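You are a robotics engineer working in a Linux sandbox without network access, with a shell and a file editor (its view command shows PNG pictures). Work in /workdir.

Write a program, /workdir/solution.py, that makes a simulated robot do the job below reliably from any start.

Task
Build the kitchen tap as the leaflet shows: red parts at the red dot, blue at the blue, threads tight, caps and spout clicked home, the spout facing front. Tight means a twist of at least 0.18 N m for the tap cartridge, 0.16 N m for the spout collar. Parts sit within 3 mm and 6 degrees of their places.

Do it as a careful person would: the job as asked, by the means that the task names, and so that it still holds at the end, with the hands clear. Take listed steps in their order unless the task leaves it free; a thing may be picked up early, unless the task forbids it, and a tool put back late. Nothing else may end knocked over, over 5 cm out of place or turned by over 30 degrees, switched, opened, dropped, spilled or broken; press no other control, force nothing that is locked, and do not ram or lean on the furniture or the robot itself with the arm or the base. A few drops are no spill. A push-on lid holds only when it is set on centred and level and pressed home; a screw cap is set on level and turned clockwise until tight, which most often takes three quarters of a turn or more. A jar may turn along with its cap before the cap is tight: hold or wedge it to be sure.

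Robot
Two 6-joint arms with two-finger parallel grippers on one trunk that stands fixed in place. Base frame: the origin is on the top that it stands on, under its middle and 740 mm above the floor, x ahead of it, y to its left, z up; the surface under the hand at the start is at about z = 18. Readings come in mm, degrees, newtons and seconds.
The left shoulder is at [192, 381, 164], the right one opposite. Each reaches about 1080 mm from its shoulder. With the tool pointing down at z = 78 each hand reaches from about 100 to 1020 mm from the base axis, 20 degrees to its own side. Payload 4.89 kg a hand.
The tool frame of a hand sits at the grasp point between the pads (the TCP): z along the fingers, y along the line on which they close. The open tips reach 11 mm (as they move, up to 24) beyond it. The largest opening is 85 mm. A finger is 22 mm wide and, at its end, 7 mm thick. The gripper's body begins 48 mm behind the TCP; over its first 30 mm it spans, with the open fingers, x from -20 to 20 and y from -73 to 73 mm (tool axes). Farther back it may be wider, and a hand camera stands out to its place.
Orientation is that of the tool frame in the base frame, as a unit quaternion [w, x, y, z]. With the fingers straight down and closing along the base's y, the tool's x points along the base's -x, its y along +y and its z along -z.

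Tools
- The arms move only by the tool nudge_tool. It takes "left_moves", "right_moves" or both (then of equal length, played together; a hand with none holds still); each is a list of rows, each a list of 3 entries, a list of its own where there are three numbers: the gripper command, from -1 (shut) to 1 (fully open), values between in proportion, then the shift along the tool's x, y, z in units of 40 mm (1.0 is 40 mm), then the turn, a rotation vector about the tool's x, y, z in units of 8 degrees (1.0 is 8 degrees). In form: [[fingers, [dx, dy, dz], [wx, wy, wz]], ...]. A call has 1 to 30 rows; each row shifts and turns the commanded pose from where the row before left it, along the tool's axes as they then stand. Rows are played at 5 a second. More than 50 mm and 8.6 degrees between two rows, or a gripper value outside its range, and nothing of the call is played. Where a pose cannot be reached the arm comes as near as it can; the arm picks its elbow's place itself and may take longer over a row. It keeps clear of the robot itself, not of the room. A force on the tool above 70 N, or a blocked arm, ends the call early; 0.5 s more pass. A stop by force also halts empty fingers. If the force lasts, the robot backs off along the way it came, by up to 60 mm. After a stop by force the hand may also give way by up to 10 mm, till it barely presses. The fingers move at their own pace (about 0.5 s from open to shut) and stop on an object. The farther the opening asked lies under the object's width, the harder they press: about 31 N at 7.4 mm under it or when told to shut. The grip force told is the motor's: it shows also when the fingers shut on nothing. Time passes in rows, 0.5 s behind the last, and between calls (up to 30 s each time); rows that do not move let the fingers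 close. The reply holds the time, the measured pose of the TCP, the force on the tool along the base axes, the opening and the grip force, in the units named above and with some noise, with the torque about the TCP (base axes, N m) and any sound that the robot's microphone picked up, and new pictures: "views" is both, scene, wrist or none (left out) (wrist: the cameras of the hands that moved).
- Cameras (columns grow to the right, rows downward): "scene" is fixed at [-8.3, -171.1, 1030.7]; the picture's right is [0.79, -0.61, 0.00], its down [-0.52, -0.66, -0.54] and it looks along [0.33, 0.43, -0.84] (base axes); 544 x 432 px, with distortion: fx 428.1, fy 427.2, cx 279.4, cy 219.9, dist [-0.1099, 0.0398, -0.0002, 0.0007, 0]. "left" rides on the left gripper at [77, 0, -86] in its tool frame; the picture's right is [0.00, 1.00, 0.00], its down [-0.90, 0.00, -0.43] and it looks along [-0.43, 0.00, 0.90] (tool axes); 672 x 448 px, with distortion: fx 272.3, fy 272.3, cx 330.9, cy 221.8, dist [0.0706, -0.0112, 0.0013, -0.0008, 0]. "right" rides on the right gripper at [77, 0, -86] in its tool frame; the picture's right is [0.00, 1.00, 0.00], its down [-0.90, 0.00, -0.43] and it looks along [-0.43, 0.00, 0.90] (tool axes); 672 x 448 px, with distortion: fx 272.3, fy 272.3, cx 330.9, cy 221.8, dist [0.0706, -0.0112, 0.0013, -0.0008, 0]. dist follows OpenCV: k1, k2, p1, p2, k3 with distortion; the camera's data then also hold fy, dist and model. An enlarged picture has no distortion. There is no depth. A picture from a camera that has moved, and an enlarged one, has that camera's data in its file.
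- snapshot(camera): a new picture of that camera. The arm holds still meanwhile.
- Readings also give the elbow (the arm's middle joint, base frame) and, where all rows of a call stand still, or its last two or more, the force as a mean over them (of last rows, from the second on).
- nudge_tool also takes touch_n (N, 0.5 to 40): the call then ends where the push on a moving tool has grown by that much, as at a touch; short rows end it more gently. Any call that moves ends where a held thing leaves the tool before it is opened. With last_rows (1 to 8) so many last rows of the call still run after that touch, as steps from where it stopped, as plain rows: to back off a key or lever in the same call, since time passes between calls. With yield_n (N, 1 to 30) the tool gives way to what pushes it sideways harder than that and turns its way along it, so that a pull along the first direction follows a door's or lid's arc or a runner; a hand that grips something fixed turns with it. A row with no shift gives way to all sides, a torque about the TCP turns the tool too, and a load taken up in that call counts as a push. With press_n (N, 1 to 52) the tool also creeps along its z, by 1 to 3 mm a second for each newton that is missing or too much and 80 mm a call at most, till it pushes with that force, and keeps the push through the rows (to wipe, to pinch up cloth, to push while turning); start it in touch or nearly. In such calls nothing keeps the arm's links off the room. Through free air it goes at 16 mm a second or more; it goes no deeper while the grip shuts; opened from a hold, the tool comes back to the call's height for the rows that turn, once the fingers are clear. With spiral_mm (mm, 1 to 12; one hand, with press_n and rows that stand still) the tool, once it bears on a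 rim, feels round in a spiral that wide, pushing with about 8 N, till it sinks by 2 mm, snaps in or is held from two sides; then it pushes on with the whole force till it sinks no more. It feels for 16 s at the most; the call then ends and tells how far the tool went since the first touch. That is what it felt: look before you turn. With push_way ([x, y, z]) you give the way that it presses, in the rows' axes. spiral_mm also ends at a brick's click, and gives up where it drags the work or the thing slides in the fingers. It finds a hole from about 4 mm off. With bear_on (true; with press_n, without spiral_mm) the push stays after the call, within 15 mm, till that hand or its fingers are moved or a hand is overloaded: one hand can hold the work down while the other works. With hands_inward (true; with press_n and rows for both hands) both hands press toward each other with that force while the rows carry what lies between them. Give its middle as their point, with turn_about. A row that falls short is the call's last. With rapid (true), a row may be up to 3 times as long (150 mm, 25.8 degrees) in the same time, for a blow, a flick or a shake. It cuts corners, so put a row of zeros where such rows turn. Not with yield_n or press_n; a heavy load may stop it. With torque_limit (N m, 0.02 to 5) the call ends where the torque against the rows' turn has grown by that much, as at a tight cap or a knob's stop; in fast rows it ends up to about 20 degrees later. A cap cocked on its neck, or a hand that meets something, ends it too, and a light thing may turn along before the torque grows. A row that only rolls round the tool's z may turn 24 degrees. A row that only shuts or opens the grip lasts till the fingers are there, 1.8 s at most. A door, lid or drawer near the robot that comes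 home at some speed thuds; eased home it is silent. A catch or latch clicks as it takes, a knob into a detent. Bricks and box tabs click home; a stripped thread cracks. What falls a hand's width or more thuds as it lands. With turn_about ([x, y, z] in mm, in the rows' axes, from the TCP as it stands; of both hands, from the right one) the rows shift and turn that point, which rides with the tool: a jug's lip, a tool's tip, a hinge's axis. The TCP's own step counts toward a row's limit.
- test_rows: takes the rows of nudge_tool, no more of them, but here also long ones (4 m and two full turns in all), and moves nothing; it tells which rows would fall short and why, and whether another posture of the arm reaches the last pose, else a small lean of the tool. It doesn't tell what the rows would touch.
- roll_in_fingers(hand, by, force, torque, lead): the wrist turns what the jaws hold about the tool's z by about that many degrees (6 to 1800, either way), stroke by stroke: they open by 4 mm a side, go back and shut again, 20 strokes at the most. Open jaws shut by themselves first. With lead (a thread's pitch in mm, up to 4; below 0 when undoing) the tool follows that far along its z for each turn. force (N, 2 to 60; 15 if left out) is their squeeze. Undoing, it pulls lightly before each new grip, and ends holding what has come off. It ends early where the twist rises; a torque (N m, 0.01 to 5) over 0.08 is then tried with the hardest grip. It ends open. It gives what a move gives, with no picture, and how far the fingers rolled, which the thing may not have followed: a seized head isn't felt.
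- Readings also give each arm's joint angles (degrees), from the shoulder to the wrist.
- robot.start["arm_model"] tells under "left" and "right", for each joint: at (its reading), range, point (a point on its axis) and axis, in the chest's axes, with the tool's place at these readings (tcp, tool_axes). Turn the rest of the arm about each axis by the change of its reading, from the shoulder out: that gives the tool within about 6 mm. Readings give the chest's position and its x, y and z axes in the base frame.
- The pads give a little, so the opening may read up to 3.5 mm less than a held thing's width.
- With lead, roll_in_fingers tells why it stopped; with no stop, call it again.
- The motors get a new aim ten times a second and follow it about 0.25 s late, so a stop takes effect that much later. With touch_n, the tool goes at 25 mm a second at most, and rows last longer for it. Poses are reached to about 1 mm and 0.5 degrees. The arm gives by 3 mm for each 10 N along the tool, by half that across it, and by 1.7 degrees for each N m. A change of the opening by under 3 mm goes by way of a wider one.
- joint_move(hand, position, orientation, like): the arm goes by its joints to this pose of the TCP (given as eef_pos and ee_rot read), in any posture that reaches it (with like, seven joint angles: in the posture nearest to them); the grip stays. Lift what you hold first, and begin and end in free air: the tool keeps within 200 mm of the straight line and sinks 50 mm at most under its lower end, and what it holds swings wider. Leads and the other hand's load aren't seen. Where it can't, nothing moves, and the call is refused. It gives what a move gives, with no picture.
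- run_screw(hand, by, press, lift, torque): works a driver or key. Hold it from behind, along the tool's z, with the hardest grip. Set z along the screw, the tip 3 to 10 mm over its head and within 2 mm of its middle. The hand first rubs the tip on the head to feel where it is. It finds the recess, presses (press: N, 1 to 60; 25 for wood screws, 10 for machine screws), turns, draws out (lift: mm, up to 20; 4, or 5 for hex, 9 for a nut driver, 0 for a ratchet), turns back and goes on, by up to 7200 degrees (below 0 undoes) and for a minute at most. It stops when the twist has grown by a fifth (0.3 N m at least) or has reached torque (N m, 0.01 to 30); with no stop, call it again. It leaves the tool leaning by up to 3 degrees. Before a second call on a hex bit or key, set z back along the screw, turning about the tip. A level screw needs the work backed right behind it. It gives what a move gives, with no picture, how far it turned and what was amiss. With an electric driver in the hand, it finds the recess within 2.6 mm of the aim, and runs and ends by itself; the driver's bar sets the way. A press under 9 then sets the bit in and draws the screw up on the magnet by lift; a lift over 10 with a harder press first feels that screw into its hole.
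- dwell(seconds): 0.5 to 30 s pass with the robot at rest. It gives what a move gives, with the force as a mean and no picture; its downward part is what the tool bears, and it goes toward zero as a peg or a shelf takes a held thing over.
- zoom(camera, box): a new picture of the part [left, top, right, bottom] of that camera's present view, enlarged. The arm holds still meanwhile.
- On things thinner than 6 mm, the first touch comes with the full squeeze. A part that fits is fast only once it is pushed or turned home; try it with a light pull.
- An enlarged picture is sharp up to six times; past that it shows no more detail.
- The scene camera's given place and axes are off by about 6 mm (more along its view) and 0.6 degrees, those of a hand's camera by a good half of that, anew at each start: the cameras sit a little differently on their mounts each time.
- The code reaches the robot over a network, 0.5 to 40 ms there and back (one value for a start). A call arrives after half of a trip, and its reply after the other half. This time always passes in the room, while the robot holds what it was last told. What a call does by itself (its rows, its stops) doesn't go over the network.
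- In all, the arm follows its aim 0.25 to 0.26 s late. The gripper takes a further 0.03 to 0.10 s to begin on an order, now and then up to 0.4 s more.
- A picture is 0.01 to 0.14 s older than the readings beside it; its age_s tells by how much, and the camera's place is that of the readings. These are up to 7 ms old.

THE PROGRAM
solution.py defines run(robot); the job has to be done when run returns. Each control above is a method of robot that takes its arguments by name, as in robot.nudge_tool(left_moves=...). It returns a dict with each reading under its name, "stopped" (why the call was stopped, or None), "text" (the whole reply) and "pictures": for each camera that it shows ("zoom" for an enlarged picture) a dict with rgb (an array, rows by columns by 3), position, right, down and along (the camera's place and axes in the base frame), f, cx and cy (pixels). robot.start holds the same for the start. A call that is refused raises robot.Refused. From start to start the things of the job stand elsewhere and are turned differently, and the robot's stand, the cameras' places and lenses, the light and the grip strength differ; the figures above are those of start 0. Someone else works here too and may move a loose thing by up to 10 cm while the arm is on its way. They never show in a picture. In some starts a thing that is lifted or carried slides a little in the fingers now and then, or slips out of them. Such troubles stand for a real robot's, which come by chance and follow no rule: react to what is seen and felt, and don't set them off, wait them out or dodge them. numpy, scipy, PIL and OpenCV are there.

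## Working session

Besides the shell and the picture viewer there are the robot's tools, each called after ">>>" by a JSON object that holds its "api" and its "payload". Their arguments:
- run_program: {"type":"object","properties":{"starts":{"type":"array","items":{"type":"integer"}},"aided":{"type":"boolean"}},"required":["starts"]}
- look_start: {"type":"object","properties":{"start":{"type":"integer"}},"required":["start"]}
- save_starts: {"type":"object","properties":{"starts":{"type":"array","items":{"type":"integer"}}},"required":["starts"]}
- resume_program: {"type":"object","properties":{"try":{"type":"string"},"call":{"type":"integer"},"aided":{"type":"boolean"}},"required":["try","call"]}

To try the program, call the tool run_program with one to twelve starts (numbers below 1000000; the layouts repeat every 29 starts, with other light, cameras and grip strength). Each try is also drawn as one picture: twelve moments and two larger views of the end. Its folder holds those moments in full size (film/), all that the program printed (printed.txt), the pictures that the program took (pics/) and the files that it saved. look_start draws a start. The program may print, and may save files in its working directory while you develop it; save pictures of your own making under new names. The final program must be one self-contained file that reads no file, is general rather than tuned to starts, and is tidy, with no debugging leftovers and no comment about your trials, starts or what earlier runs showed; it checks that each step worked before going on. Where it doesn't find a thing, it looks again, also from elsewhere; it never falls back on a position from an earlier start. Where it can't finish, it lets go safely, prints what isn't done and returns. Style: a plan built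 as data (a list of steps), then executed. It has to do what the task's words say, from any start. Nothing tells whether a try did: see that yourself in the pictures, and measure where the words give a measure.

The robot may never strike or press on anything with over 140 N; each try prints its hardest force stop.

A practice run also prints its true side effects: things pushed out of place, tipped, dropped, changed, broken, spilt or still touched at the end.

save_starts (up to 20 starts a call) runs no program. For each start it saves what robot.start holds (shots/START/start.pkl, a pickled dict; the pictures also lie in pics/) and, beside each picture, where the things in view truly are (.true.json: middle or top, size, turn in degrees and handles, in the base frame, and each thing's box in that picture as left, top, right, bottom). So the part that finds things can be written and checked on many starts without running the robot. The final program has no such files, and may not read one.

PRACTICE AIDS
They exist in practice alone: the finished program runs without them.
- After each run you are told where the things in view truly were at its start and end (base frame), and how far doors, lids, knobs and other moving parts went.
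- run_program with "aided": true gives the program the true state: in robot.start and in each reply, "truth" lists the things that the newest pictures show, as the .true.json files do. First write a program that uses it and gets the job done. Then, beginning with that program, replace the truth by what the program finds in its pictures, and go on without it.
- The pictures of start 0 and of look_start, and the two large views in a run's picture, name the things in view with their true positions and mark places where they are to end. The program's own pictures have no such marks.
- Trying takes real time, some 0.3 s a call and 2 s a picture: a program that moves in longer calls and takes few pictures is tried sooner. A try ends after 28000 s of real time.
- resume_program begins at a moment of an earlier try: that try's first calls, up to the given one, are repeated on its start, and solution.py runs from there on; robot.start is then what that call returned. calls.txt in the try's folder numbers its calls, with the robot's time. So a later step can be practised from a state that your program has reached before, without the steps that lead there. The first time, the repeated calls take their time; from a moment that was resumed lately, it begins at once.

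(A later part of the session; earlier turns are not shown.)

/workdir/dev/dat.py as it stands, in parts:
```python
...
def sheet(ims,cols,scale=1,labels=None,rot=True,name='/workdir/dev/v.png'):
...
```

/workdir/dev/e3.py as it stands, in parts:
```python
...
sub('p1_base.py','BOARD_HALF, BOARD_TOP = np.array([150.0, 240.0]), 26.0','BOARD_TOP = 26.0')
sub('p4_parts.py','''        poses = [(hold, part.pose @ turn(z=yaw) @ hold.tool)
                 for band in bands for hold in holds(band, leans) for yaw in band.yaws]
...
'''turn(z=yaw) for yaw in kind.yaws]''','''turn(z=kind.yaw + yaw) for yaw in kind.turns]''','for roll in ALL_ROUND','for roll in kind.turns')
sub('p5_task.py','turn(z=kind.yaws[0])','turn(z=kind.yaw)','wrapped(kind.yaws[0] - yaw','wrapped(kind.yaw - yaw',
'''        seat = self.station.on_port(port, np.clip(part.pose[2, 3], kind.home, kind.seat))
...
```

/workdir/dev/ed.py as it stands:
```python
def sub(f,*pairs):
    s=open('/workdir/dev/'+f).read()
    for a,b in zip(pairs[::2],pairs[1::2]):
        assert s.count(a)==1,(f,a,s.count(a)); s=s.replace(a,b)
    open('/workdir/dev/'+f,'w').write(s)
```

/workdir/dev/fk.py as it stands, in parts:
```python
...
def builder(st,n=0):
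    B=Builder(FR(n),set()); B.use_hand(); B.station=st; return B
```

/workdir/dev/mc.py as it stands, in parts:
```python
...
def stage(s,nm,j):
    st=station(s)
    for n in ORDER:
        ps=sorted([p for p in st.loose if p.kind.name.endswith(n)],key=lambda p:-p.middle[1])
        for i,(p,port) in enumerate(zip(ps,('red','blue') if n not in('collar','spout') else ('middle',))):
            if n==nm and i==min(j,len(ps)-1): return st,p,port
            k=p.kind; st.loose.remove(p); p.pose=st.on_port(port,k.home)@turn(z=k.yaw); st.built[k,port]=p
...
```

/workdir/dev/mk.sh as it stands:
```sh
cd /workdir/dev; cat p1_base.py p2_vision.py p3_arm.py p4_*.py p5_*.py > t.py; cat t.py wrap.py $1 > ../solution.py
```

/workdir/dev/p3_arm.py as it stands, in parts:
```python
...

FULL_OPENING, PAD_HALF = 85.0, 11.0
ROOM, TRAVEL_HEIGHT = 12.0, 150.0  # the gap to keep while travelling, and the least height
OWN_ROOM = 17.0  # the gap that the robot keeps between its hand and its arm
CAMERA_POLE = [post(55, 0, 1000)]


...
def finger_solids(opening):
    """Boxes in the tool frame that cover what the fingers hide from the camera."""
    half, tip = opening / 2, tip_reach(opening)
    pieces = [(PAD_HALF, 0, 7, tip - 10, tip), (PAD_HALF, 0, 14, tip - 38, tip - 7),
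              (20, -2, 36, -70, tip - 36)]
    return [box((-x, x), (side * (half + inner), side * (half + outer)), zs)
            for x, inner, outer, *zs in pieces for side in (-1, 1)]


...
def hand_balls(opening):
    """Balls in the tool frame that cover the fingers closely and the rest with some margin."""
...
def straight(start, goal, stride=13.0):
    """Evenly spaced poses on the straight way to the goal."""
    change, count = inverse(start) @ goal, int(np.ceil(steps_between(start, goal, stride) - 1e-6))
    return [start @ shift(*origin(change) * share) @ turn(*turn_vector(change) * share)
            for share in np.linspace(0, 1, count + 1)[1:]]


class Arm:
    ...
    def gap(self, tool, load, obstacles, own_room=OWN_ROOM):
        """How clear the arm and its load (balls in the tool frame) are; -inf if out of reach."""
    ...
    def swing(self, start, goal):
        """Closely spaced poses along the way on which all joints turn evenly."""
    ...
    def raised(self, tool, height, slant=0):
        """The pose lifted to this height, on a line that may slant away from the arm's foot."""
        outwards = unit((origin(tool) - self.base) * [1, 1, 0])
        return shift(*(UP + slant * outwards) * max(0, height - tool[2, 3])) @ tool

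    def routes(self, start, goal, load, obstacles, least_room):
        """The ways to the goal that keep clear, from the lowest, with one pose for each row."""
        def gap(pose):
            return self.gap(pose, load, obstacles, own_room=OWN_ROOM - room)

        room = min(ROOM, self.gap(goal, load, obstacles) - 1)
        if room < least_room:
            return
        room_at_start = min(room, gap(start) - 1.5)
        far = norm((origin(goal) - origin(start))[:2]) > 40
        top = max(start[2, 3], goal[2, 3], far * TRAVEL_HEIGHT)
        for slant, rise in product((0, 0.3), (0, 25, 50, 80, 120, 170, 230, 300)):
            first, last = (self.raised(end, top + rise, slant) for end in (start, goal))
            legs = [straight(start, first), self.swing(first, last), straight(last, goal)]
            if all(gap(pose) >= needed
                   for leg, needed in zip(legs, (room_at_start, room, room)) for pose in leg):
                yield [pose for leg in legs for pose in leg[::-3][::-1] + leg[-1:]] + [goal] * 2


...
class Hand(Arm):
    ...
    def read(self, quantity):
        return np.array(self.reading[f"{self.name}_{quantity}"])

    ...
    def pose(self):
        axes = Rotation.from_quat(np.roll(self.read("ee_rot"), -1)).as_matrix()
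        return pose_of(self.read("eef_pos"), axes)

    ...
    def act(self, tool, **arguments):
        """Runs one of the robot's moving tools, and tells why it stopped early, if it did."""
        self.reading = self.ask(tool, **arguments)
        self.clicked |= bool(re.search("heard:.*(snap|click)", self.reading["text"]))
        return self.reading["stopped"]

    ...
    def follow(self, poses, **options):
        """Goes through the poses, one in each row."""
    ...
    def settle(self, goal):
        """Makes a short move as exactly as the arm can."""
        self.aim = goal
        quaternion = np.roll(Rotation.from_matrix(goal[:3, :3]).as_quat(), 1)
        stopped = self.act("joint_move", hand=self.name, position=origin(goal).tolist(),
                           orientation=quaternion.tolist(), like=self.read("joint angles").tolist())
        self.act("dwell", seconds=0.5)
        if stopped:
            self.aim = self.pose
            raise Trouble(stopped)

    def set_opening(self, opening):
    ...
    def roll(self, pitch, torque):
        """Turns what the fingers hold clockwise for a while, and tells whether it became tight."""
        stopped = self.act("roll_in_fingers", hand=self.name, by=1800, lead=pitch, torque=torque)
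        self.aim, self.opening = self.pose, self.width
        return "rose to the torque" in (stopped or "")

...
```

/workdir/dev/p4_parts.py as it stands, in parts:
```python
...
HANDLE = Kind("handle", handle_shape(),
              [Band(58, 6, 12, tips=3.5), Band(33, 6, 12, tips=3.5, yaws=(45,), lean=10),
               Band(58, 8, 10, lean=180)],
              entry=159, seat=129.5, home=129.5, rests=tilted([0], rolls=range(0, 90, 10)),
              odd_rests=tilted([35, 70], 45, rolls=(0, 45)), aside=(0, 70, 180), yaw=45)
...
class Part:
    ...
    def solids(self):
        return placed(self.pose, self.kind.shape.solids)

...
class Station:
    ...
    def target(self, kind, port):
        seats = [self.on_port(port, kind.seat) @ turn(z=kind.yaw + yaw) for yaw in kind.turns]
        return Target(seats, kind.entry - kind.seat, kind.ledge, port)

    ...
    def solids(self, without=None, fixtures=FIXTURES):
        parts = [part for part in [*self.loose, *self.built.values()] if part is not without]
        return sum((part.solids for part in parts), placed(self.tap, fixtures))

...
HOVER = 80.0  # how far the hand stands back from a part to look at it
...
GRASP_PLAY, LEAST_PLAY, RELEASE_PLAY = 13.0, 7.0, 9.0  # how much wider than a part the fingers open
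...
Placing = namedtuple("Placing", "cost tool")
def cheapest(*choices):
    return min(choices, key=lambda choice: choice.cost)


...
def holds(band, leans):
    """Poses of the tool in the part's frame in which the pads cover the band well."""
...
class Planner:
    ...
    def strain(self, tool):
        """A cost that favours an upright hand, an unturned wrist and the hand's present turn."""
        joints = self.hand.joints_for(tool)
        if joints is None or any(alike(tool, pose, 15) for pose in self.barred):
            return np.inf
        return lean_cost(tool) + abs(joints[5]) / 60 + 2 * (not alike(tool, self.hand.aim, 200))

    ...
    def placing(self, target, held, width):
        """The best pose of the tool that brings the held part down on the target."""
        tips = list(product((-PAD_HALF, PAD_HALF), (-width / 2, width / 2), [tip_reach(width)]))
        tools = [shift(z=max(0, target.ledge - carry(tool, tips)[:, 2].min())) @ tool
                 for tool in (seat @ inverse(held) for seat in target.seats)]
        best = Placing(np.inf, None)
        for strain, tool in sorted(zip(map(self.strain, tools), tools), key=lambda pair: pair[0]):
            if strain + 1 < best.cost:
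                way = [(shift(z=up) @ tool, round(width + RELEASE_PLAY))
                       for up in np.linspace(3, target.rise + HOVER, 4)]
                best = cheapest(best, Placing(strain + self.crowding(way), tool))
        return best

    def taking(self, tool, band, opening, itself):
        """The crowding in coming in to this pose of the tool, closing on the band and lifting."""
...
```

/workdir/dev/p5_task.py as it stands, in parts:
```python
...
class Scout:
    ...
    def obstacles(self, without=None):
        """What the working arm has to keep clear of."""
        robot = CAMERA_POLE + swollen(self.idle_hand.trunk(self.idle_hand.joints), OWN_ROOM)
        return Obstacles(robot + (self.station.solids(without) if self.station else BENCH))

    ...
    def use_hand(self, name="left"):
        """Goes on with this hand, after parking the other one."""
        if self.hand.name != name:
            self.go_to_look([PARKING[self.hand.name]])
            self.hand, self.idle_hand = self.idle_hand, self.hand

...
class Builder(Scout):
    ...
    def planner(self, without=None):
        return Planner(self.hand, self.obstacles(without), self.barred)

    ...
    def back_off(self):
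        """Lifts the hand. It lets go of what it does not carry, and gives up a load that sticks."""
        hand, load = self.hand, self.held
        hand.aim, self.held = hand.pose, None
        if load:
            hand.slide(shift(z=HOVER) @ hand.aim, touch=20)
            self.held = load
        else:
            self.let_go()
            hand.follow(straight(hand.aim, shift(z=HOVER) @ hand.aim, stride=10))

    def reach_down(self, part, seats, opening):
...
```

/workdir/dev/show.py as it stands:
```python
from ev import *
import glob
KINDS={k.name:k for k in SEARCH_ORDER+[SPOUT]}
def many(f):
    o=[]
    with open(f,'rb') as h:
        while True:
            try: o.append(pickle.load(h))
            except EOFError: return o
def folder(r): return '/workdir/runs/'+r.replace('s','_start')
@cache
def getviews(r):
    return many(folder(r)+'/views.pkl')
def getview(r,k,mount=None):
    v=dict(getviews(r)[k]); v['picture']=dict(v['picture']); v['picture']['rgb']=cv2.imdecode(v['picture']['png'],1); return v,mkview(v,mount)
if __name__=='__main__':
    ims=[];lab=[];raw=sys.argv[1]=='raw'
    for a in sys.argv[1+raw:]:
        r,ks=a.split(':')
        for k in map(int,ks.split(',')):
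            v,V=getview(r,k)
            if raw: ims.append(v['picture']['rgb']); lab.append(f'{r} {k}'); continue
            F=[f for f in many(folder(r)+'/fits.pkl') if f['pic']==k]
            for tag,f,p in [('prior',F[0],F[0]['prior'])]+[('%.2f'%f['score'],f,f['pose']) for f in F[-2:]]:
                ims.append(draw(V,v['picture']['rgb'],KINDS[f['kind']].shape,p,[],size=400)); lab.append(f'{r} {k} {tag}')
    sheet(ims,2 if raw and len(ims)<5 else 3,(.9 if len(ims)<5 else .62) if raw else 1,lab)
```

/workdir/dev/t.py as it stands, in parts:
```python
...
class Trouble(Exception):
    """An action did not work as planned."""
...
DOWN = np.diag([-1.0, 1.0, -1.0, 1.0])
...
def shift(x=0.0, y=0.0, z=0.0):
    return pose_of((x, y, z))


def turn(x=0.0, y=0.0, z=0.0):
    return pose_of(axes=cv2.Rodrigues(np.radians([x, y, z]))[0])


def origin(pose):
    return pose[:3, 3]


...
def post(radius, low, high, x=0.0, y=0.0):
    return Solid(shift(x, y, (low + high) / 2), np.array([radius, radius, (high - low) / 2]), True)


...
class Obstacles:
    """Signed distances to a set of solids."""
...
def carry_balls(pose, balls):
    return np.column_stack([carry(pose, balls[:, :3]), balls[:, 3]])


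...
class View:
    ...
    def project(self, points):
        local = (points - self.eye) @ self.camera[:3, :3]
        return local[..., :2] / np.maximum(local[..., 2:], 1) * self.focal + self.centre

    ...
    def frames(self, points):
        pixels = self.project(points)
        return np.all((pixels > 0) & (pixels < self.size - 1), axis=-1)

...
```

>>> {"api": "run_program", "payload": {"starts": [16,18,25,27,3,8], "aided": true}}

```text
start 16: the program ran to its end; ended at 1679 s after 776 calls; force stops 0; side effects: tap spout is still touched; picture: runs/025_start16/film.png
truly, at the start (base frame, mm): fibre washer middle [233.0, 385.0, 37.0], turned -90.0 degrees; valve shroud middle [389.0, 354.0, 39.0], turned 6.0 degrees; cross handle middle [443.0, 98.0, 34.0], turned 28.0 degrees; fibre washer middle [233.0, -5.0, 37.0], turned -90.0 degrees; valve shroud middle [297.0, 21.0, 39.0], turned 127.0 degrees; cross handle middle [225.0, 209.0, 34.0], turned 142.0 degrees; tap cartridge middle [139.0, 211.0, 38.0], turned -59.0 degrees; index cap middle [259.0, 347.0, 34.0], turned -93.0 degrees; tap cartridge middle [83.0, 57.0, 38.0], turned 24.0 degrees; index cap middle [229.0, 129.0, 34.0], turned -76.0 degrees; spout collar middle [459.0, 244.0, 35.0], turned -132.0 degrees; tap spout middle [506.0, -61.0, 119.0], turned 50.0 degrees; leg tube middle [383.0, -145.0, 58.0], turned -90.0 degrees; leg tube middle [308.0, -145.0, 58.0], turned -90.0 degrees; leg tube middle [458.0, -145.0, 58.0], turned -90.0 degrees; tap leaflet middle [619.0, 225.0, 133.0], turned -90.0 degrees
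truly, at the end (base frame, mm): fibre washer middle [348.0, 275.0, 101.0], turned 74.0 degrees; valve shroud middle [349.0, 274.0, 117.0], turned 18.0 degrees; cross handle middle [348.0, 105.0, 138.0], turned 45.0 degrees; valve shroud middle [348.0, 104.0, 117.0], turned 126.0 degrees; cross handle middle [348.0, 275.0, 138.0], turned 135.0 degrees; index cap middle [348.0, 275.0, 155.0], turned -89.0 degrees; index cap middle [348.0, 105.0, 155.0], turned -84.0 degrees; spout collar middle [348.0, 190.0, 103.0], turned -125.0 degrees; tap spout middle [174.0, 380.0, 71.0], turned 148.0 degrees
torture 16 [('shror', 0.3, 0), ('handr', 0.3, 0), ('capr', 0.3, 0), ('capb', 0.5, 0), ('spoum', 0.7, 0)]
Attempt 1 to fit the blue cartridge at the blue port: it is out of reach
Attempt 1 to fit the shroud at the red port: dropped on purpose
Attempt 1 to fit the handle at the red port: dropped on purpose
Attempt 1 to fit the red cap at the red port: dropped on purpose
Attempt 1 to fit the blue cap at the blue port: dropped on purpose
Attempt 1 to fit the spout at the middle port: dropped on purpose
Attempt 2 to fit the spout at the middle port: it does not sit right
Attempt 3 to fit the spout at the middle port: stopped in row 13 (left hand): the arm was blocked (upper arm on something outside); the commanded pose is now the measured one
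Attempt 4 to fit the spout at the middle port: stopped in row 14 (left hand): the arm was blocked (upper arm on something outside); the commanded pose is now the measured one
FAILED fit the spout at the middle port
Attempt 1 to check the red handle: stopped in row 6 (left hand): the arm was blocked; the commanded pose is now the measured one
Attempt 2 to check the red handle: stopped in row 3 (left hand): the arm was blocked (upper arm on something outside); the commanded pose is now the measured one
Attempt 3 to check the red handle: stopped in row 2 (left hand): the arm was blocked (upper arm on something outside); the commanded pose is now the measured one
Attempt 4 to check the red handle: stopped in row 2 (left hand): the arm was blocked (upper arm on something outside); the commanded pose is now the measured one
FAILED check the red handle
The tap is built.
clock 1679.1 calls 776 pics 158 cpu 334

start 18: the program ran to its end; ended at 2500 s after 1027 calls; force stops 0; side effects: legs tube tipped; legs tube was pushed out of place; picture: runs/025_start18/film.png
truly, at the start (base frame, mm): fibre washer middle [233.0, 385.0, 37.0], turned -90.0 degrees; valve shroud middle [436.0, 72.0, 39.0], turned 124.0 degrees; cross handle middle [442.0, 252.0, 34.0], turned 24.0 degrees; fibre washer middle [233.0, -5.0, 37.0], turned -90.0 degrees; valve shroud middle [397.0, 7.0, 39.0], turned -83.0 degrees; cross handle middle [232.0, 197.0, 34.0], turned 113.0 degrees; tap cartridge middle [408.0, 450.0, 38.0], turned 34.0 degrees; index cap middle [224.0, 355.0, 34.0], turned -141.0 degrees; tap cartridge middle [139.0, 143.0, 38.0], turned 45.0 degrees; index cap middle [244.0, 75.0, 34.0], turned -95.0 degrees; spout collar middle [436.0,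 360.0, 35.0], turned -175.0 degrees; tap spout middle [506.0, -61.0, 119.0], turned 50.0 degrees; leg tube middle [383.0, -145.0, 58.0], turned -90.0 degrees; leg tube middle [458.0, -145.0, 58.0], turned -90.0 degrees; leg tube middle [308.0, -145.0, 58.0], turned -90.0 degrees; leg tube middle [233.0, -145.0, 58.0], turned -90.0 degrees
truly, at the end (base frame, mm): valve shroud middle [348.0, 275.0, 117.0], turned 109.0 degrees; cross handle middle [348.0, 275.0, 138.0], turned -45.0 degrees; valve shroud middle [348.0, 105.0, 117.0], turned 114.0 degrees; cross handle middle [172.0, 310.0, 8.0], turned 135.0 degrees; tap cartridge middle [348.0, 275.0, 121.0], turned 28.0 degrees; index cap middle [348.0, 275.0, 155.0], turned -143.0 degrees; tap cartridge middle [348.0, 105.0, 121.0], turned 52.0 degrees; spout collar middle [348.0, 190.0, 103.0], turned -170.0 degrees; tap spout middle [351.0, -238.0, 50.0], turned 33.0 degrees
torture 18 [('shrob', 0.4, 60), ('handb', 0.4, 60), ('capb', 0.3, 60), ('spoum', 0.6, 0)]
Attempt 1 to fit the shroud at the blue port: dropped on purpose
Attempt 1 to fit the handle at the blue port: dropped on purpose
Attempt 2 to fit the handle at the blue port: there is no way to take what lies beside it
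Attempt 3 to fit the handle at the blue port: there is no way to take what lies beside it
Attempt 4 to fit the handle at the blue port: there is no way to take what lies beside it
FAILED fit the handle at the blue port
Attempt 1 to fit the red cap at the red port: the camera cannot be brought to see the place
Attempt 1 to fit the blue cap at the blue port: dropped on purpose
Attempt 2 to fit the blue cap at the blue port: it stopped 12 mm short of its seat
Attempt 3 to fit the blue cap at the blue port: it stopped 12 mm short of its seat
Attempt 4 to fit the blue cap at the blue port: it stopped 12 mm short of its seat
FAILED fit the blue cap at the blue port
Attempt 1 to fit the spout at the middle port: dropped on purpose
Attempt 2 to fit the spout at the middle port: no spout is to be seen
Attempt 3 to fit the spout at the middle port: no spout is to be seen
Attempt 4 to fit the spout at the middle port: no spout is to be seen
FAILED fit the spout at the middle port
Attempt 1 to check the blue handle: it does not sit right
Attempt 2 to check the blue handle: it does not sit right
Attempt 3 to check the blue handle: it does not sit right
FAILED check the blue handle
The tap is built.
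clock 2500.2 calls 1027 pics 260 cpu 770

start 25: the program ran to its end; ended at 423 s after 231 calls; force stops 0; side effects: none; picture: runs/025_start25/film.png
truly, at the start (base frame, mm): valve shroud middle [315.0, 438.0, 39.0], turned -94.0 degrees; cross handle middle [459.0, 378.0, 34.0], turned -69.0 degrees; fibre washer middle [233.0, 45.0, 37.0], turned -90.0 degrees; valve shroud middle [309.0, 81.0, 39.0], turned -52.0 degrees; cross handle middle [256.0, 185.0, 35.0], turned -103.0 degrees; index cap middle [252.0, 279.0, 34.0], turned -89.0 degrees; tap cartridge middle [166.0, 115.0, 38.0], turned 124.0 degrees; index cap middle [250.0, 89.0, 34.0], turned -88.0 degrees; spout collar middle [445.0, 176.0, 35.0], turned -63.0 degrees; tap spout middle [506.0, -11.0, 119.0], turned 50.0 degrees; leg tube middle [383.0, -95.0, 58.0], turned -90.0 degrees; leg tube middle [458.0, -95.0, 58.0], turned -90.0 degrees; leg tube middle [308.0, -95.0, 58.0], turned -90.0 degrees; leg tube middle [233.0, -95.0, 58.0], turned -90.0 degrees; leg socket middle [383.0, -175.0, 24.0], turned -90.0 degrees; leg socket middle [458.0, -175.0, 24.0], turned -90.0 degrees
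truly, at the end (base frame, mm): fibre washer middle [349.0, 325.0, 102.0], turned 87.0 degrees; valve shroud middle [315.0, 438.0, 39.0], turned -94.0 degrees; cross handle middle [459.0, 378.0, 34.0], turned -69.0 degrees; fibre washer middle [347.0, 154.0, 102.0], turned -91.0 degrees; valve shroud middle [309.0, 81.0, 39.0], turned -52.0 degrees; cross handle middle [256.0, 185.0, 35.0], turned -103.0 degrees; tap cartridge middle [213.0, 325.0, 64.0], turned -108.0 degrees; index cap middle [252.0, 279.0, 34.0], turned -89.0 degrees; tap cartridge middle [166.0, 115.0, 38.0], turned 124.0 degrees; index cap middle [250.0, 89.0, 34.0], turned -88.0 degrees; spout collar middle [445.0, 176.0, 35.0], turned -63.0 degrees; tap spout middle [506.0, -11.0, 119.0], turned 50.0 degrees
torture 25 [('shror', 0.6, 0), ('handr', 0.6, 0), ('handb', 0.2, 0), ('capr', 0.6, 0), ('spoum', 0.85, 0)]
Attempt 1 to fit the red cartridge at the red port: stopped in row 14 (left hand): the held thing left the tool; the commanded pose is now the measured one
Attempt 2 to fit the red cartridge at the red port: the robot refused: it found no way there; nothing moved
Attempt 3 to fit the red cartridge at the red port: the robot refused: it found no way there; nothing moved
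Attempt 4 to fit the red cartridge at the red port: the robot refused: it found no way there; nothing moved
FAILED fit the red cartridge at the red port
Not done: fit the red cartridge at the red port; fit the blue cartridge at the blue port; fit the shroud at the red port; fit the shroud at the blue port; fit the handle at the red port; fit the handle at the blue port; fit the red cap at the red port; fit the blue cap at the blue port; fit the collar at the middle port; fit the spout at the middle port; check the red handle; check the blue handle; take the hand away
clock 423.2 calls 231 pics 56 cpu 127

start 27: the program ran to its end; ended at 1421 s after 666 calls; force stops 0; side effects: none; picture: runs/025_start27/film.png
truly, at the start (base frame, mm): fibre washer middle [233.0, 435.0, 37.0], turned -90.0 degrees; valve shroud middle [435.0, 350.0, 39.0], turned -23.0 degrees; cross handle middle [422.0, 427.0, 34.0], turned -70.0 degrees; fibre washer middle [233.0, 45.0, 37.0], turned -90.0 degrees; valve shroud middle [450.0, 181.0, 39.0], turned -39.0 degrees; cross handle middle [311.0, 55.0, 34.0], turned -87.0 degrees; tap cartridge middle [329.0, 503.0, 38.0], turned -20.0 degrees; index cap middle [234.0, 334.0, 34.0], turned -76.0 degrees; tap cartridge middle [138.0, 236.0, 38.0], turned -1.0 degrees; index cap middle [236.0, 141.0, 34.0], turned 20.0 degrees; spout collar middle [312.0, 422.0, 35.0], turned 9.0 degrees; tap spout middle [506.0, -11.0, 119.0], turned 50.0 degrees; leg tube middle [458.0, -95.0, 58.0], turned -90.0 degrees; battery pack middle [864.0, -15.0, 318.0], turned 60.0 degrees; leg tube middle [383.0, -95.0, 58.0], turned -90.0 degrees; orange t-shirt middle [171.0, 755.0, 19.0], its own corners (two of the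 hem, then the upper outer ends) [[242.0, 801.0, 2.0], [261.0, 790.0, 2.0], [208.0, 705.0, 1.0], [234.0, 707.0, 2.0]], the middle of its top edge [75.0, 744.0, 21.0], 23% lying open
truly, at the end (base frame, mm): fibre washer middle [348.0, 325.0, 101.0], turned 95.0 degrees; valve shroud middle [349.0, 325.0, 117.0], turned -20.0 degrees; cross handle middle [348.0, 325.0, 138.0], turned -45.0 degrees; valve shroud middle [349.0, 155.0, 117.0], turned -44.0 degrees; cross handle middle [348.0, 155.0, 138.0], turned 135.0 degrees; tap cartridge middle [348.0, 325.0, 121.0], turned -28.0 degrees; index cap middle [348.0, 325.0, 155.0], turned 159.0 degrees; index cap middle [348.0, 155.0, 155.0], turned 14.0 degrees; spout collar middle [348.0, 240.0, 103.0], turned 9.0 degrees; tap spout middle [289.0, 240.0, 195.0], turned -90.0 degrees
torture 27 [('shrob', 0.2, 0), ('handb', 0.7, 0), ('capr', 0.4, 40), ('capb', 0.15, 0)]
Attempt 1 to fit the shroud at the blue port: dropped on purpose
Attempt 1 to fit the handle at the blue port: dropped on purpose
Attempt 1 to fit the red cap at the red port: dropped on purpose
Attempt 1 to fit the blue cap at the blue port: dropped on purpose
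The tap is built.
clock 1421.0 calls 666 pics 134 cpu 209

start 3: the program ran to its end; ended at 626 s after 252 calls; force stops 0; side effects: none; picture: runs/025_start3/film.png
truly, at the start (base frame, mm): fibre washer middle [233.0, 435.0, 37.0], turned -90.0 degrees; valve shroud middle [371.0, 414.0, 39.0], turned -79.0 degrees; cross handle middle [458.0, 435.0, 34.0], turned -70.0 degrees; fibre washer middle [233.0, 45.0, 37.0], turned -90.0 degrees; valve shroud middle [378.0, 60.0, 39.0], turned -115.0 degrees; cross handle middle [228.0, 220.0, 35.0], turned -82.0 degrees; tap cartridge middle [136.0, 262.0, 38.0], turned -48.0 degrees; index cap middle [261.0, 407.0, 34.0], turned 81.0 degrees; tap cartridge middle [202.0, -25.0, 38.0], turned -99.0 degrees; index cap middle [238.0, 91.0, 34.0], turned -85.0 degrees; spout collar middle [448.0, 315.0, 35.0], turned -138.0 degrees; tap spout middle [506.0, -11.0, 119.0], turned 50.0 degrees; orange t-shirt middle [171.0, 755.0, 19.0], its own corners (two of the hem, then the upper outer ends) [[242.0, 801.0, 2.0], [261.0, 790.0, 2.0], [208.0, 705.0, 1.0], [234.0, 707.0, 2.0]], the middle of its top edge [75.0, 744.0, 21.0], 23% lying open; leg tube middle [383.0, -95.0, 58.0], turned -90.0 degrees; leg tube middle [458.0, -95.0, 58.0], turned -90.0 degrees; leg tube middle [308.0, -95.0, 58.0], turned -90.0 degrees
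truly, at the end (base frame, mm): fibre washer middle [348.0, 324.0, 101.0], turned 105.0 degrees; valve shroud middle [371.0, 414.0, 39.0], turned -79.0 degrees; cross handle middle [458.0, 435.0, 34.0], turned -70.0 degrees; fibre washer middle [349.0, 155.0, 101.0], turned -91.0 degrees; valve shroud middle [378.0, 60.0, 39.0], turned -115.0 degrees; cross handle middle [228.0, 220.0, 35.0], turned -82.0 degrees; tap cartridge middle [348.0, 325.0, 121.0], turned -6.0 degrees; index cap middle [261.0, 407.0, 34.0], turned 81.0 degrees; tap cartridge middle [348.0, 155.0, 121.0], turned -66.0 degrees; index cap middle [238.0, 91.0, 34.0], turned -85.0 degrees; spout collar middle [448.0, 315.0, 35.0], turned -138.0 degrees; tap spout middle [506.0, -11.0, 119.0], turned 50.0 degrees
torture 3 [('cartr', 0.3, 0), ('cartb', 0.3, 0)]
Attempt 1 to fit the red cartridge at the red port: dropped on purpose
Attempt 1 to fit the blue cartridge at the blue port: dropped on purpose
The tap is built.
clock 626.4 calls 252 pics 52 cpu 87

start 8: the program ran to its end; ended at 1436 s after 522 calls; force stops 0; side effects: none; picture: runs/025_start8/film.png
truly, at the start (base frame, mm): fibre washer middle [233.0, 635.0, 37.0], turned -90.0 degrees; valve shroud middle [244.0, 409.0, 42.0], turned -115.0 degrees; cross handle middle [445.0, 627.0, 34.0], turned -83.0 degrees; fibre washer middle [233.0, 245.0, 37.0], turned -90.0 degrees; valve shroud middle [457.0, 338.0, 39.0], turned -119.0 degrees; cross handle middle [238.0, 530.0, 34.0], turned 84.0 degrees; tap cartridge middle [183.0, 684.0, 38.0], turned -3.0 degrees; index cap middle [230.0, 593.0, 34.0], turned -90.0 degrees; tap cartridge middle [182.0, 337.0, 38.0], turned 85.0 degrees; index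 cap middle [278.0, 279.0, 34.0], turned 14.0 degrees; spout collar middle [439.0, 416.0, 35.0], turned -43.0 degrees; tap spout middle [506.0, 189.0, 119.0], turned 50.0 degrees; leg tube middle [383.0, 105.0, 58.0], turned -90.0 degrees; leg tube middle [308.0, 105.0, 58.0], turned -90.0 degrees; leg tube middle [458.0, 105.0, 58.0], turned -90.0 degrees; leg tube middle [233.0, 105.0, 58.0], turned -90.0 degrees
truly, at the end (base frame, mm): fibre washer middle [506.0, 851.0, 15.0], turned 38.0 degrees; valve shroud middle [244.0, 409.0, 42.0], turned -115.0 degrees; cross handle middle [445.0, 627.0, 34.0], turned -83.0 degrees; fibre washer middle [349.0, 525.0, 101.0], turned -31.0 degrees; valve shroud middle [457.0, 338.0, 39.0], turned -119.0 degrees; cross handle middle [238.0, 530.0, 34.0], turned 84.0 degrees; tap cartridge middle [348.0, 525.0, 121.0], turned -137.0 degrees; index cap middle [230.0, 593.0, 34.0], turned -90.0 degrees; tap cartridge middle [133.0, 379.0, 12.0], turned 32.0 degrees; index cap middle [278.0, 279.0, 34.0], turned 14.0 degrees; spout collar middle [439.0, 416.0, 35.0], turned -43.0 degrees; tap spout middle [506.0, 189.0, 119.0], turned 50.0 degrees; leg tube middle [233.0, 105.0, 58.0], turned -90.0 degrees; leg tube middle [308.0, 105.0, 58.0], turned -90.0 degrees; leg tube middle [383.0, 105.0, 58.0], turned -90.0 degrees; leg socket middle [233.0, 25.0, 24.0], turned -90.0 degrees
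truly, parts that move: laser measure button slides from 0 (shut) to 4 (open) mm: -0 at the start, -0 to -0 on the way, -0 at the end
torture 8 [('washr', 0.3, 0), ('cartr', 0.35, 0), ('cartb', 0.15, 0)]
Attempt 1 to fit the washer at the red port: dropped on purpose
Attempt 1 to fit the washer at the blue port: no washer is to be seen
Attempt 2 to fit the washer at the blue port: no washer is to be seen
Attempt 3 to fit the washer at the blue port: no washer is to be seen
FAILED fit the washer at the blue port
Attempt 1 to fit the red cartridge at the red port: dropped on purpose
Attempt 1 to fit the blue cartridge at the blue port: dropped on purpose
Attempt 2 to fit the blue cartridge at the blue port: no blue cartridge is to be seen
Attempt 3 to fit the blue cartridge at the blue port: no blue cartridge is to be seen
Attempt 4 to fit the blue cartridge at the blue port: there is no way to take what lies beside it
FAILED fit the blue cartridge at the blue port
Not done: fit the blue cartridge at the blue port; fit the shroud at the red port; fit the shroud at the blue port; fit the handle at the red port; fit the handle at the blue port; fit the red cap at the red port; fit the blue cap at the blue port; fit the collar at the middle port; fit the spout at the middle port; check the red handle; check the blue handle; take the hand away
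clock 1436.3 calls 522 pics 164 cpu 1010
```

```bash
cd /workdir/runs; echo S25; grep -n -A22 'left the tool' 025_start25/log.txt | grep -v ' seen \| from ' | cut -c1-190 | head -14; grep -B3 -A1 REFUSED 025_start25/log.txt | cut -c1-170|grep -v TROUBLE; N=$(grep -m1 REFUSED 025_start25/log.txt | cut -d' ' -f1); awk -v n=$N '$1>n-7 && $1<n+2' 025_start25/trace.txt | cut -c1-220; echo S16; grep -B30 'TROUBLE it is out of reach' 025_start16/log.txt | cut -c1-200 | grep -v barred | tail -9;  grep -A8 'TROUBLE it is out of reach' 025_start16/log.txt | cut -c1-200
```

```text
S25
48:111 186 p23 TROUBLE stopped in row 14 (left hand): the held thing left the tool; the commanded pose is now the measured one
49-111 186 p23 == fit the red cartridge at the red port
52-119 197 p25 examine red cartridge 0.14 [-0.87,-2.76,3.54] [-3.76,-5.99,-8.52]
64-136 238 p32 study red cartridge 0.80 0.33 [212.27,324.85,64.41] 0.22
65-136 238 p32 measure red cartridge 0.79 [212.34,324.95,64.25] 0.50 26.00
66-136 238 p32 grasp 24.25 8 21.00 10.00 10.00 True
70-139 238 p32 barred
140 238 p32 short left hand would fall short: row 18 (row 18: the arm would meet the robot's body; short by 4.0 mm and 0.0 degrees; no clear posture reaches the last pose
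143 249 p33 measure red cartridge 0.77 [212.61,324.58,64.31] 0.25 26.00
143 249 p33 grasp 22.68 8 21.00 5.00 5.00 True
148 255 p33 REFUSED joint_move the robot refused: it found no way there; nothing moved
--
184 328 p44 short left hand would fall short: row 5 (row 5: the arm would meet the robot's body; short by 6.0 mm and 0.0 degrees; no clear posture reaches the last pose f
187 331 p45 measure red cartridge 0.78 [212.55,324.64,64.13] 0.36 26.00
187 331 p45 grasp 22.68 8 21.00 5.00 5.00 True
192 338 p45 REFUSED joint_move the robot refused: it found no way there; nothing moved
--
217 396 p54 grasp 24.68 8 21.00 5.00 5.00 True
220 405 p55 measure red cartridge 0.77 [212.48,324.45,64.37] 0.35 26.00
220 405 p55 grasp 22.68 8 21.00 5.00 5.00 True
225 412 p55 REFUSED joint_move the robot refused: it found no way there; nothing moved
142 249.2 nudge_tool {'left_moves': 21} [221.0,322.7,176.2] [0.0,-0.7,0.1] [0.02,-0.01,0.01] 20.7 0.1 [-10.4,-51.0,0.0,141.9,86.0,92.2,154.7] []
143 249.2 zoom {}       
144 249.2 test_rows {'left_moves': 1}       ['every row is in reach']
145 250.8 joint_move {} [220.4,322.0,165.3] [0.0,-0.1,-0.5] [0.0,-0.01,0.0] 20.7 0.2 [-10.2,-50.9,0.0,143.4,87.6,92.2,155.0] []
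146 251.8 dwell {'seconds': 0.5} [220.4,322.0,165.5] [-1.5,1.0,-1.2] [0.01,0.03,-0.02] 20.7 0.1 [-10.2,-51.0,0.0,143.4,87.6,92.2,155.0] []
147 255.2 nudge_tool {'left_moves': 12, 'touch_n': 8} [215.3,323.8,100.8] [-0.7,-0.5,-0.5] [-0.01,-0.04,-0.04] 20.7 0.0 [-11.2,-51.4,0.0,153.1,97.5,92.2,154.0] []
149 256.7 dwell {'seconds': 1} [215.3,323.8,100.9] [-0.3,0.7,0.1] [0.01,-0.01,0.0] 20.7 0.1 [-11.2,-51.4,0.0,153.1,97.5,92.2,154.0] []
S16
140 321 p27 grasp 23.69 8 21.00 5.00 5.00 True
140 321 p27 grasp 24.13 8 21.00 5.00 5.00 True
140 321 p27 grasp 26.24 8 21.00 15.00 15.00 True
140 321 p27 grasp 26.43 8 21.00 10.00 10.00 True
140 321 p27 grasp 26.83 8 21.00 15.00 15.00 True
140 321 p27 grasp 27.10 8 21.00 15.00 15.00 True
140 321 p27 grasp 27.36 8 21.00 15.00 15.00 True
140 321 p27 grasp 27.60 8 21.00 15.00 15.00 True
140 321 p27 TROUBLE it is out of reach
140 321 p27 TROUBLE it is out of reach
140 321 p27 == fit the blue cartridge at the blue port
145 342 p28   from -160.00 45.00 [46.8,-13.0,123.4,118.0,107.5,65.6]
148 345 p29   from -80.00 45.00 [41.5,7.8,97.9,90.2,101.9,143.4]
148 345 p29 examine blue cartridge 0.13 [-6.93,-15.76,-6.44] [-25.47,11.13,-3.17]
156 356 p33   seen blue cartridge 0.63 [83.9,57.72,38.0] 0.00
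156 356 p33   seen collar 0.56 [459.12,243.14,35.0] 0.00
156 356 p33   seen handle 0.46 [225.45,209.0,34.0] 0.00
156 356 p33   seen handle 0.45 [443.73,96.72,34.0] 0.00
```

```bash
cd /workdir/runs; echo S16; grep -A44 'DROP spou' 025_start16/log.txt | grep -v ' seen \| from ' | cut -c1-190 | head -32; echo S18; grep -A40 'DROP handb' 025_start18/log.txt | grep -v ' seen \| from ' | cut -c1-190 | head -16; grep -B4 -A3 'camera cannot' 025_start18/log.txt | cut -c1-250; echo S3; grep 'calib\|grasp' 025_start3/log.txt 025_start8/log.txt -h | head -20
```

```text
S16
603 1303 p121 DROP spoum [339.06,112.78,263.04] 0.46
604 1304 p121 ['heard: thud, thud']
604 1304 p121 TROUBLE dropped on purpose
604 1304 p121 == fit the spout at the middle port
611 1313 p123 examine spout 0.23 [14.89,-2.0,22.4] [-10.28,-0.97,50.67]
614 1329 p124 spout 0.19 55.95
628 1349 p130 stem [287.0,198.36,68.7] 0.53 [270.62,192.68,60.67] [-0.9,-0.31,-0.31]
628 1349 p130   suspect spout 0.50 [216.81,111.55,42.89] 107.56
637 1384 p133 study spout 0.55 0.18 [216.73,111.21,43.03] 107.89
637 1384 p133 measure spout 0.55 [216.65,111.25,43.0] 107.79 0.00
637 1384 p133 grasp 56.70 21 34.00 38.23 70.00 True
637 1384 p133 barred
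637 1384 p133 grasp 59.06 21 34.00 38.23 70.00 True
637 1384 p133 barred
637 1384 p133 grasp 70.65 21 34.00 48.12 60.00 True
637 1384 p133 barred
637 1384 p133 grasp 72.66 21 34.00 48.12 60.00 True
637 1384 p133 barred
637 1384 p133 grasp 64.29 21 34.00 48.12 60.00 False
637 1384 p133 barred
637 1384 p133 grasp 19.99 21 34.00 9.65 100.00 False
640 1407 p134 measure spout 0.54 [217.1,111.07,43.29] 107.69 0.00
640 1407 p134 grasp 17.94 21 34.00 9.39 100.00 False
647 1420 p134 closed 20.90 21 [-0.09,-0.12,0.09] [-1.2,0.2,0.9] 30.3
652 1432 p135 in hand spout 0.45 [0.6,0.01,0.9] 0.45 [-0.01,0.16,-3.95] 0.52 [4.99,0.09,-4.41] 4.03
652 1432 p135   chose firm
654 1436 p135 over [0.02,0.77,3.87] 12.17
658 1443 p135 pressed 0.56 False [-0.4,-0.8,2.6]
669 1462 p138 study spout 0.55 0.12 [490.02,609.06,12.63] 90.85
669 1462 p138 measure spout 0.55 [490.04,609.06,12.93] 90.97 0.00
669 1462 p138 grasp 58.47 21 34.00 10.97 80.00 True
672 1471 p139 measure spout 0.54 [489.9,608.74,12.73] 90.95 0.00
S18
353 760 p66 DROP handb [226.96,209.09,194.67] 59.80
354 760 p66 ['heard: thud']
354 760 p66 TROUBLE dropped on purpose
354 760 p66 == fit the handle at the blue port
362 774 p68 examine handle 0.29 [-12.31,2.2,-6.67] [8.97,20.11,-8.61]
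379 806 p75 study handle 0.79 0.75 [172.41,310.26,8.51] 0.43
379 806 p75 measure handle 0.79 [172.3,310.29,8.45] 0.45 0.00
401 854 p81 calibrated 18 0.13 0.41 [347.9,190.01,0.33] -0.24
410 868 p84 study handle 0.85 0.79 [172.07,310.2,8.13] 0.29
410 868 p84 measure handle 0.84 [172.05,310.22,8.05] 0.27 0.00
410 868 p84 TROUBLE there is no way to take what lies beside it
410 868 p84 == fit the handle at the blue port
417 888 p86 examine handle 0.33 [6.08,-14.19,2.38] [-28.95,-27.13,46.85]
438 939 p93 study handle 0.79 0.74 [172.11,310.12,8.74] 0.20
438 939 p93 measure handle 0.76 [172.18,310.1,8.36] 1.46 0.00
460 986 p99 calibrated 18 0.16 0.48 [347.97,189.65,-0.0] -0.23
529 1141 p120 study handle 0.83 0.77 [172.5,310.35,8.24] 0.31
529 1141 p120 measure handle 0.83 [172.52,310.37,8.22] 0.20 0.00
529 1141 p120 TROUBLE there is no way to take what lies beside it
531 1156 p120 == fit the red cap at the red port
531 1156 p120 TROUBLE the camera cannot be brought to see the place
531 1156 p120 == fit the red cap at the red port
535 1160 p121   from -40.00 45.00 [47.5,32.1,65.2,95.8,70.8,-93.1]
538 1164 p122   from -120.00 45.00 [56.2,20.3,88.0,127.5,88.0,-3.9]
S3
27 39 p7 calibrated 18 0.12 0.30 [347.94,239.97,-0.2] 0.02
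38 68 p12 grasp 39.08 31.60 44.60 15.00 15.00 True
41 76 p13 grasp 36.89 31.60 44.60 15.00 15.00 True
67 113 p17 grasp 24.77 31.60 44.60 0.00 0.00 True
70 120 p18 grasp 20.64 31.60 44.60 0.00 0.00 True
96 156 p22 grasp 26.53 8 21.00 10.00 10.00 True
99 162 p23 grasp 24.53 8 21.00 10.00 10.00 True
137 234 p32 grasp 75.42 23 36.00 20.95 80.00 True
137 234 p32 grasp 86.86 23 36.00 14.78 100.00 True
140 242 p33 grasp 83.70 23 36.00 14.77 100.00 True
179 402 p37 grasp 17.53 23 36.00 0.00 0.00 True
182 406 p38 grasp 15.53 23 36.00 0.00 0.00 True
218 475 p47 grasp 17.53 23 36.00 0.00 0.00 True
221 484 p48 grasp 15.53 23 36.00 0.00 0.00 True
28 44 p7 calibrated 18 0.19 0.62 [348.1,439.85,0.73] -0.21
39 81 p12 grasp 27.69 31.60 44.60 0.00 0.00 True
42 88 p13 grasp 23.82 31.60 44.60 0.00 0.00 True
79 166 p22 grasp 27.95 31.60 44.60 0.00 0.00 True
82 180 p23 grasp 25.91 31.60 44.60 0.00 0.00 True
196 564 p67 grasp 17.39 23 36.00 0.00 0.00 True
```

```bash
cd /workdir/runs; awk '$1>=672 && $1<735' 025_start16/log.txt | grep -v ' seen \| from ' | cut -c1-170 | head -22; awk '$1>=682 && $1<700' 025_start16/trace.txt | cut -c1-230; grep -B24 'TROUBLE it is out of reach' 025_start16/log.txt | cut -c1-200 | grep -c short
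```

```text
672 1471 p139 measure spout 0.54 [489.9,608.74,12.73] 90.95 0.00
672 1471 p139 grasp 56.08 21 34.00 10.95 80.00 True
679 1480 p139 closed 20.70 21 [0.21,-0.31,-0.01] [-0.1,0.4,0.9] 29.6
684 1495 p140 in hand spout 0.50 [0.1,0.14,0.08] 0.50 [0.39,0.1,0.57] 0.53 [0.18,1.26,0.32] 0.45
684 1495 p140   chose firm
686 1498 p140 over [0.04,-0.13,36.69] 80.60
687 1503 p140 ['heard: snap']
688 1505 p140 pressed -1.07 True [2.4,-2.2,15.9]
690 1509 p140 ['heard: pop']
697 1521 p142 examine spout 0.27 [11.12,0.93,-9.44] [2.76,-6.37,2.65]
697 1521 p142 TROUBLE it does not sit right
697 1521 p142 == fit the spout at the middle port
704 1542 p144 examine spout 0.28 [10.76,-1.44,-7.83] [1.73,-6.4,2.75]
707 1560 p145 spout 0.22 74.45
713 1568 p147 TROUBLE stopped in row 13 (left hand): the arm was blocked (upper arm on something outside); the commanded pose is now the measured one
713 1568 p147 == fit the spout at the middle port
720 1580 p149 examine spout 0.25 [-0.18,4.5,-13.19] [6.88,-5.43,-113.73]
723 1598 p150 spout 0.20 66.30
729 1606 p152 TROUBLE stopped in row 14 (left hand): the arm was blocked (upper arm on something outside); the commanded pose is now the measured one
731 1609 p152 == check the red handle
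682 1489.7 nudge_tool {'left_moves': 30} [415.8,307.2,345.6] [-0.5,-0.2,-1.7] [0.07,-0.06,0.01] 20.7 29.3 [14.6,10.4,0.0,82.7,44.1,118.2,55.3] []
683 1494.6 nudge_tool {'left_moves': 22} [347.1,171.7,248.7] [0.1,-1.1,-2.6] [-0.04,-0.14,0.01] 20.7 29.8 [45.9,23.4,0.0,91.7,39.0,133.8,-9.6] []
684 1494.6 zoom {}       
685 1496.9 joint_move {} [347.7,170.9,231.6] [-0.8,-0.5,-2.3] [-0.01,-0.09,-0.03] 20.7 29.7 [45.7,25.1,0.0,92.3,40.3,133.4,-8.3] []
686 1497.9 dwell {'seconds': 0.5} [347.7,171.0,231.9] [-0.3,-0.3,-2.5] [-0.03,-0.13,-0.01] 20.7 29.8 [45.7,25.1,0.0,92.3,40.3,133.4,-8.4] []
687 1503.0 nudge_tool {'left_moves': 23, 'press_n': 16} [348.0,170.4,194.1] [3.6,-1.1,15.3] [0.19,0.08,0.03] 20.7 29.3 [45.8,28.0,0.0,94.5,44.7,133.4,-8.3] ['heard: snap']
688 1504.7 nudge_tool {'left_moves': 6, 'press_n': 16} [348.0,170.4,194.1] [2.4,-2.2,15.9] [0.18,0.09,0.01] 20.7 30.6 [45.8,28.0,0.0,94.5,44.7,133.5,-8.3] []
689 1506.5 nudge_tool {'left_moves': 1} [348.0,170.4,194.0] [-0.4,0.1,-0.3] [0.03,-0.02,-0.01] 29.1 0.1 [45.8,28.0,0.0,94.5,44.7,133.5,-8.3] []
690 1508.6 nudge_tool {'left_moves': 8} [346.3,172.4,270.1] [-0.6,0.7,-2.1] [-0.08,-0.03,0.01] 29.8 1.1 [45.8,22.7,0.0,89.8,35.3,133.5,-8.1] ['heard: pop']
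691 1508.6 test_rows {'left_moves': 17}       ['every row is in reach']
692 1515.6 nudge_tool {'left_moves': 30} [263.2,67.0,363.1] [-0.4,-0.2,0.7] [0.04,0.03,0.01] 85.4 0.0 [49.7,-5.2,0.0,91.4,74.0,104.5,131.9] ['the left upper arm leant on something, up to 7 N']
693 1516.8 nudge_tool {'left_moves': 3} [263.4,67.2,363.3] [0.4,0.7,0.8] [-0.01,0.01,0.02] 85.4 0.0 [49.7,-5.2,0.0,91.4,74.0,104.5,131.7] []
694 1516.8 zoom {}       
695 1516.8 test_rows {'left_moves': 14}       ['every row is in reach']
696 1520.7 nudge_tool {'left_moves': 14} [160.3,192.9,361.2] [-0.6,0.2,-0.7] [0.0,-0.02,0.03] 85.4 0.1 [48.5,-44.0,0.0,119.7,89.2,104.1,47.3] []
697 1520.7 zoom {}       
698 1535.6 dwell {'seconds': 1} [160.3,192.8,361.1] [-0.1,-0.3,0.1] [-0.02,-0.03,0.02] 85.4 0.0 [48.5,-44.0,0.0,119.7,89.2,104.1,47.3] []
699 1535.6 test_rows {'left_moves': 6}       ['every row is in reach']
0
```

```bash
cd /workdir/dev; export OMP_NUM_THREADS=1; cat > e4.py <<'E'
from ed import sub
sub('p3_arm.py','''        for slant, rise in product((0, 0.3), (0, 25, 50, 80, 120, 170, 230, 300)):
            first, last = (self.raised(end, top + rise, slant) for end in (start, goal))
            legs = [straight(start, first), self.swing(first, last), straight(last, goal)]
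''','''        for via, slant, rise in product(([], [IN_THE_OPEN]), (0, 0.3), RISES):
            first, last = (self.raised(end, top + rise, slant) for end in (start, goal))
            over = [pose for ends in pairwise([first, *via, last]) for pose in self.swing(*ends)]
            legs = [straight(start, first), over, straight(last, goal)]
''','''CAMERA_POLE = [post(55, 0, 1000)]
''','''RISES = (0, 25, 50, 80, 120, 170, 230, 300)
IN_THE_OPEN = shift(400, 220, 380) @ DOWN
CAMERA_POLE = [post(55, 0, 1000)]
''','''        self.aim = goal
        quaternion = np.roll(Rotation.from_matrix(goal[:3, :3]).as_quat(), 1)
        stopped = self.act("joint_move", hand=self.name, position=origin(goal).tolist(),
                           orientation=quaternion.tolist(), like=self.read("joint angles").tolist())
        self.act("dwell", seconds=0.5)
        if stopped:
            self.aim = self.pose
            raise Trouble(stopped)
''','''        quaternion = np.roll(Rotation.from_matrix(goal[:3, :3]).as_quat(), 1).tolist()
        try:
            stopped = self.act("joint_move", hand=self.name, position=origin(goal).tolist(),
                               orientation=quaternion, like=self.read("joint angles").tolist())
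        except Trouble:  # rows may bring the hand closer to the arm than a joint move may
            stopped = self.follow([goal])
        self.act("dwell", seconds=0.5)
        self.aim = self.pose if stopped else goal
        if stopped:
            raise Trouble(stopped)
''')
sub('p4_parts.py','''                way = [(shift(z=up) @ tool, round(width + RELEASE_PLAY))
                       for up in np.linspace(3, target.rise + HOVER, 4)]
                best = cheapest(best, Placing(strain + self.crowding(way), tool))
''','''                way = [shift(z=up) @ tool for up in np.linspace(3, target.rise + HOVER, 4)]
                way.append(way[0] @ shift(z=-PAD_LENGTH))
                crowding = self.crowding((pose, round(width + RELEASE_PLAY)) for pose in way)
                best = cheapest(best, Placing(strain + crowding, tool))
''')
sub('p3_arm.py','FULL_OPENING, PAD_HALF = 85.0, 11.0','FULL_OPENING, PAD_HALF, PAD_LENGTH = 85.0, 11.0, 38.0','tip - 38, tip - 7','tip - PAD_LENGTH, tip - 7')
sub('p5_task.py','''            hand.follow(straight(hand.aim, shift(z=HOVER) @ hand.aim, stride=10))
''','''            free = hand.aim @ shift(z=-PAD_LENGTH)
            above = hand.raised(free, hand.aim[2, 3] + HOVER)
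            hand.follow(straight(hand.aim, free, stride=10) + straight(free, above))
''')
E
python3 e4.py; sh mk.sh; cat > d1.py <<'E'
from mc import *
st,p,port=stage(18,'handle',1); p.pose=shift(172.3,310.3,0)@turn(z=135); B=builder(st)
for name in('left','right'):
    B.use_hand(name); pl=B.planner(p); it=Obstacles(p.solids); b=HANDLE.bands[1]
    for ln in (0,10,-10):
      h=next(holds(b,[ln]))
      for yaw in HANDLE.turns:
        t=p.pose@turn(z=yaw)@h.tool; hb=hand_balls(40)
        if abs(t[0,0])>.7: print(name,ln,t[:3,0].round(),round(pl.strain(t),1),round(it.gap(carry_balls(t,hb)),1),round(Obstacles(st.solids(p)).gap(carry_balls(t,hb)),1),round(pl.obstacles.gap(carry_balls(t,hb)),1),round(B.hand.gap(t,hb,pl.obstacles),1),pl.taking(t,b,40,it))
from show import *
ims=[];lab=[]
for k in range(len(getviews('025s8'))):
    if k>60 or len(ims)>5: break
    v,V=getview('025s8',k); w=np.array([506.,851,15])
    if V.frames(w): im=v['picture']['rgb'].copy(); cv2.circle(im,tuple(V.project(w).astype(int).tolist()),25,(255,0,0)); ims.append(im); lab.append(str(k))
sheet(ims,3,.62,lab)
E
python3 d1.py 0
```

```text
left 0 [ 1. -0.  0.] inf 0.4 4.3 4.3 -inf inf
left 0 [-1.  0.  0.] inf 0.4 4.3 4.3 -inf inf
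left 10 [ 1. -0.  0.] inf -0.3 4.3 4.3 -inf inf
left 10 [-1.  0.  0.] inf -0.3 4.3 4.3 -inf inf
left -10 [ 1. -0. -0.] inf -0.3 4.3 4.3 -inf inf
left -10 [-1.  0. -0.] inf -0.3 4.3 4.3 -inf inf
right 0 [ 1. -0.  0.] 3.8 0.4 4.3 4.3 -10.5 inf
right 0 [-1.  0.  0.] 3.2 0.4 4.3 0.3 -10.5 inf
right 10 [ 1. -0.  0.] 5.2 -0.3 4.3 4.3 -11.1 inf
right 10 [-1.  0.  0.] 4.6 -0.3 4.3 4.3 -7.3 inf
right -10 [ 1. -0. -0.] 5.3 -0.3 4.3 4.3 -7.3 inf
right -10 [-1.  0. -0.] 4.7 -0.3 4.3 -3.0 -11.1 inf
```

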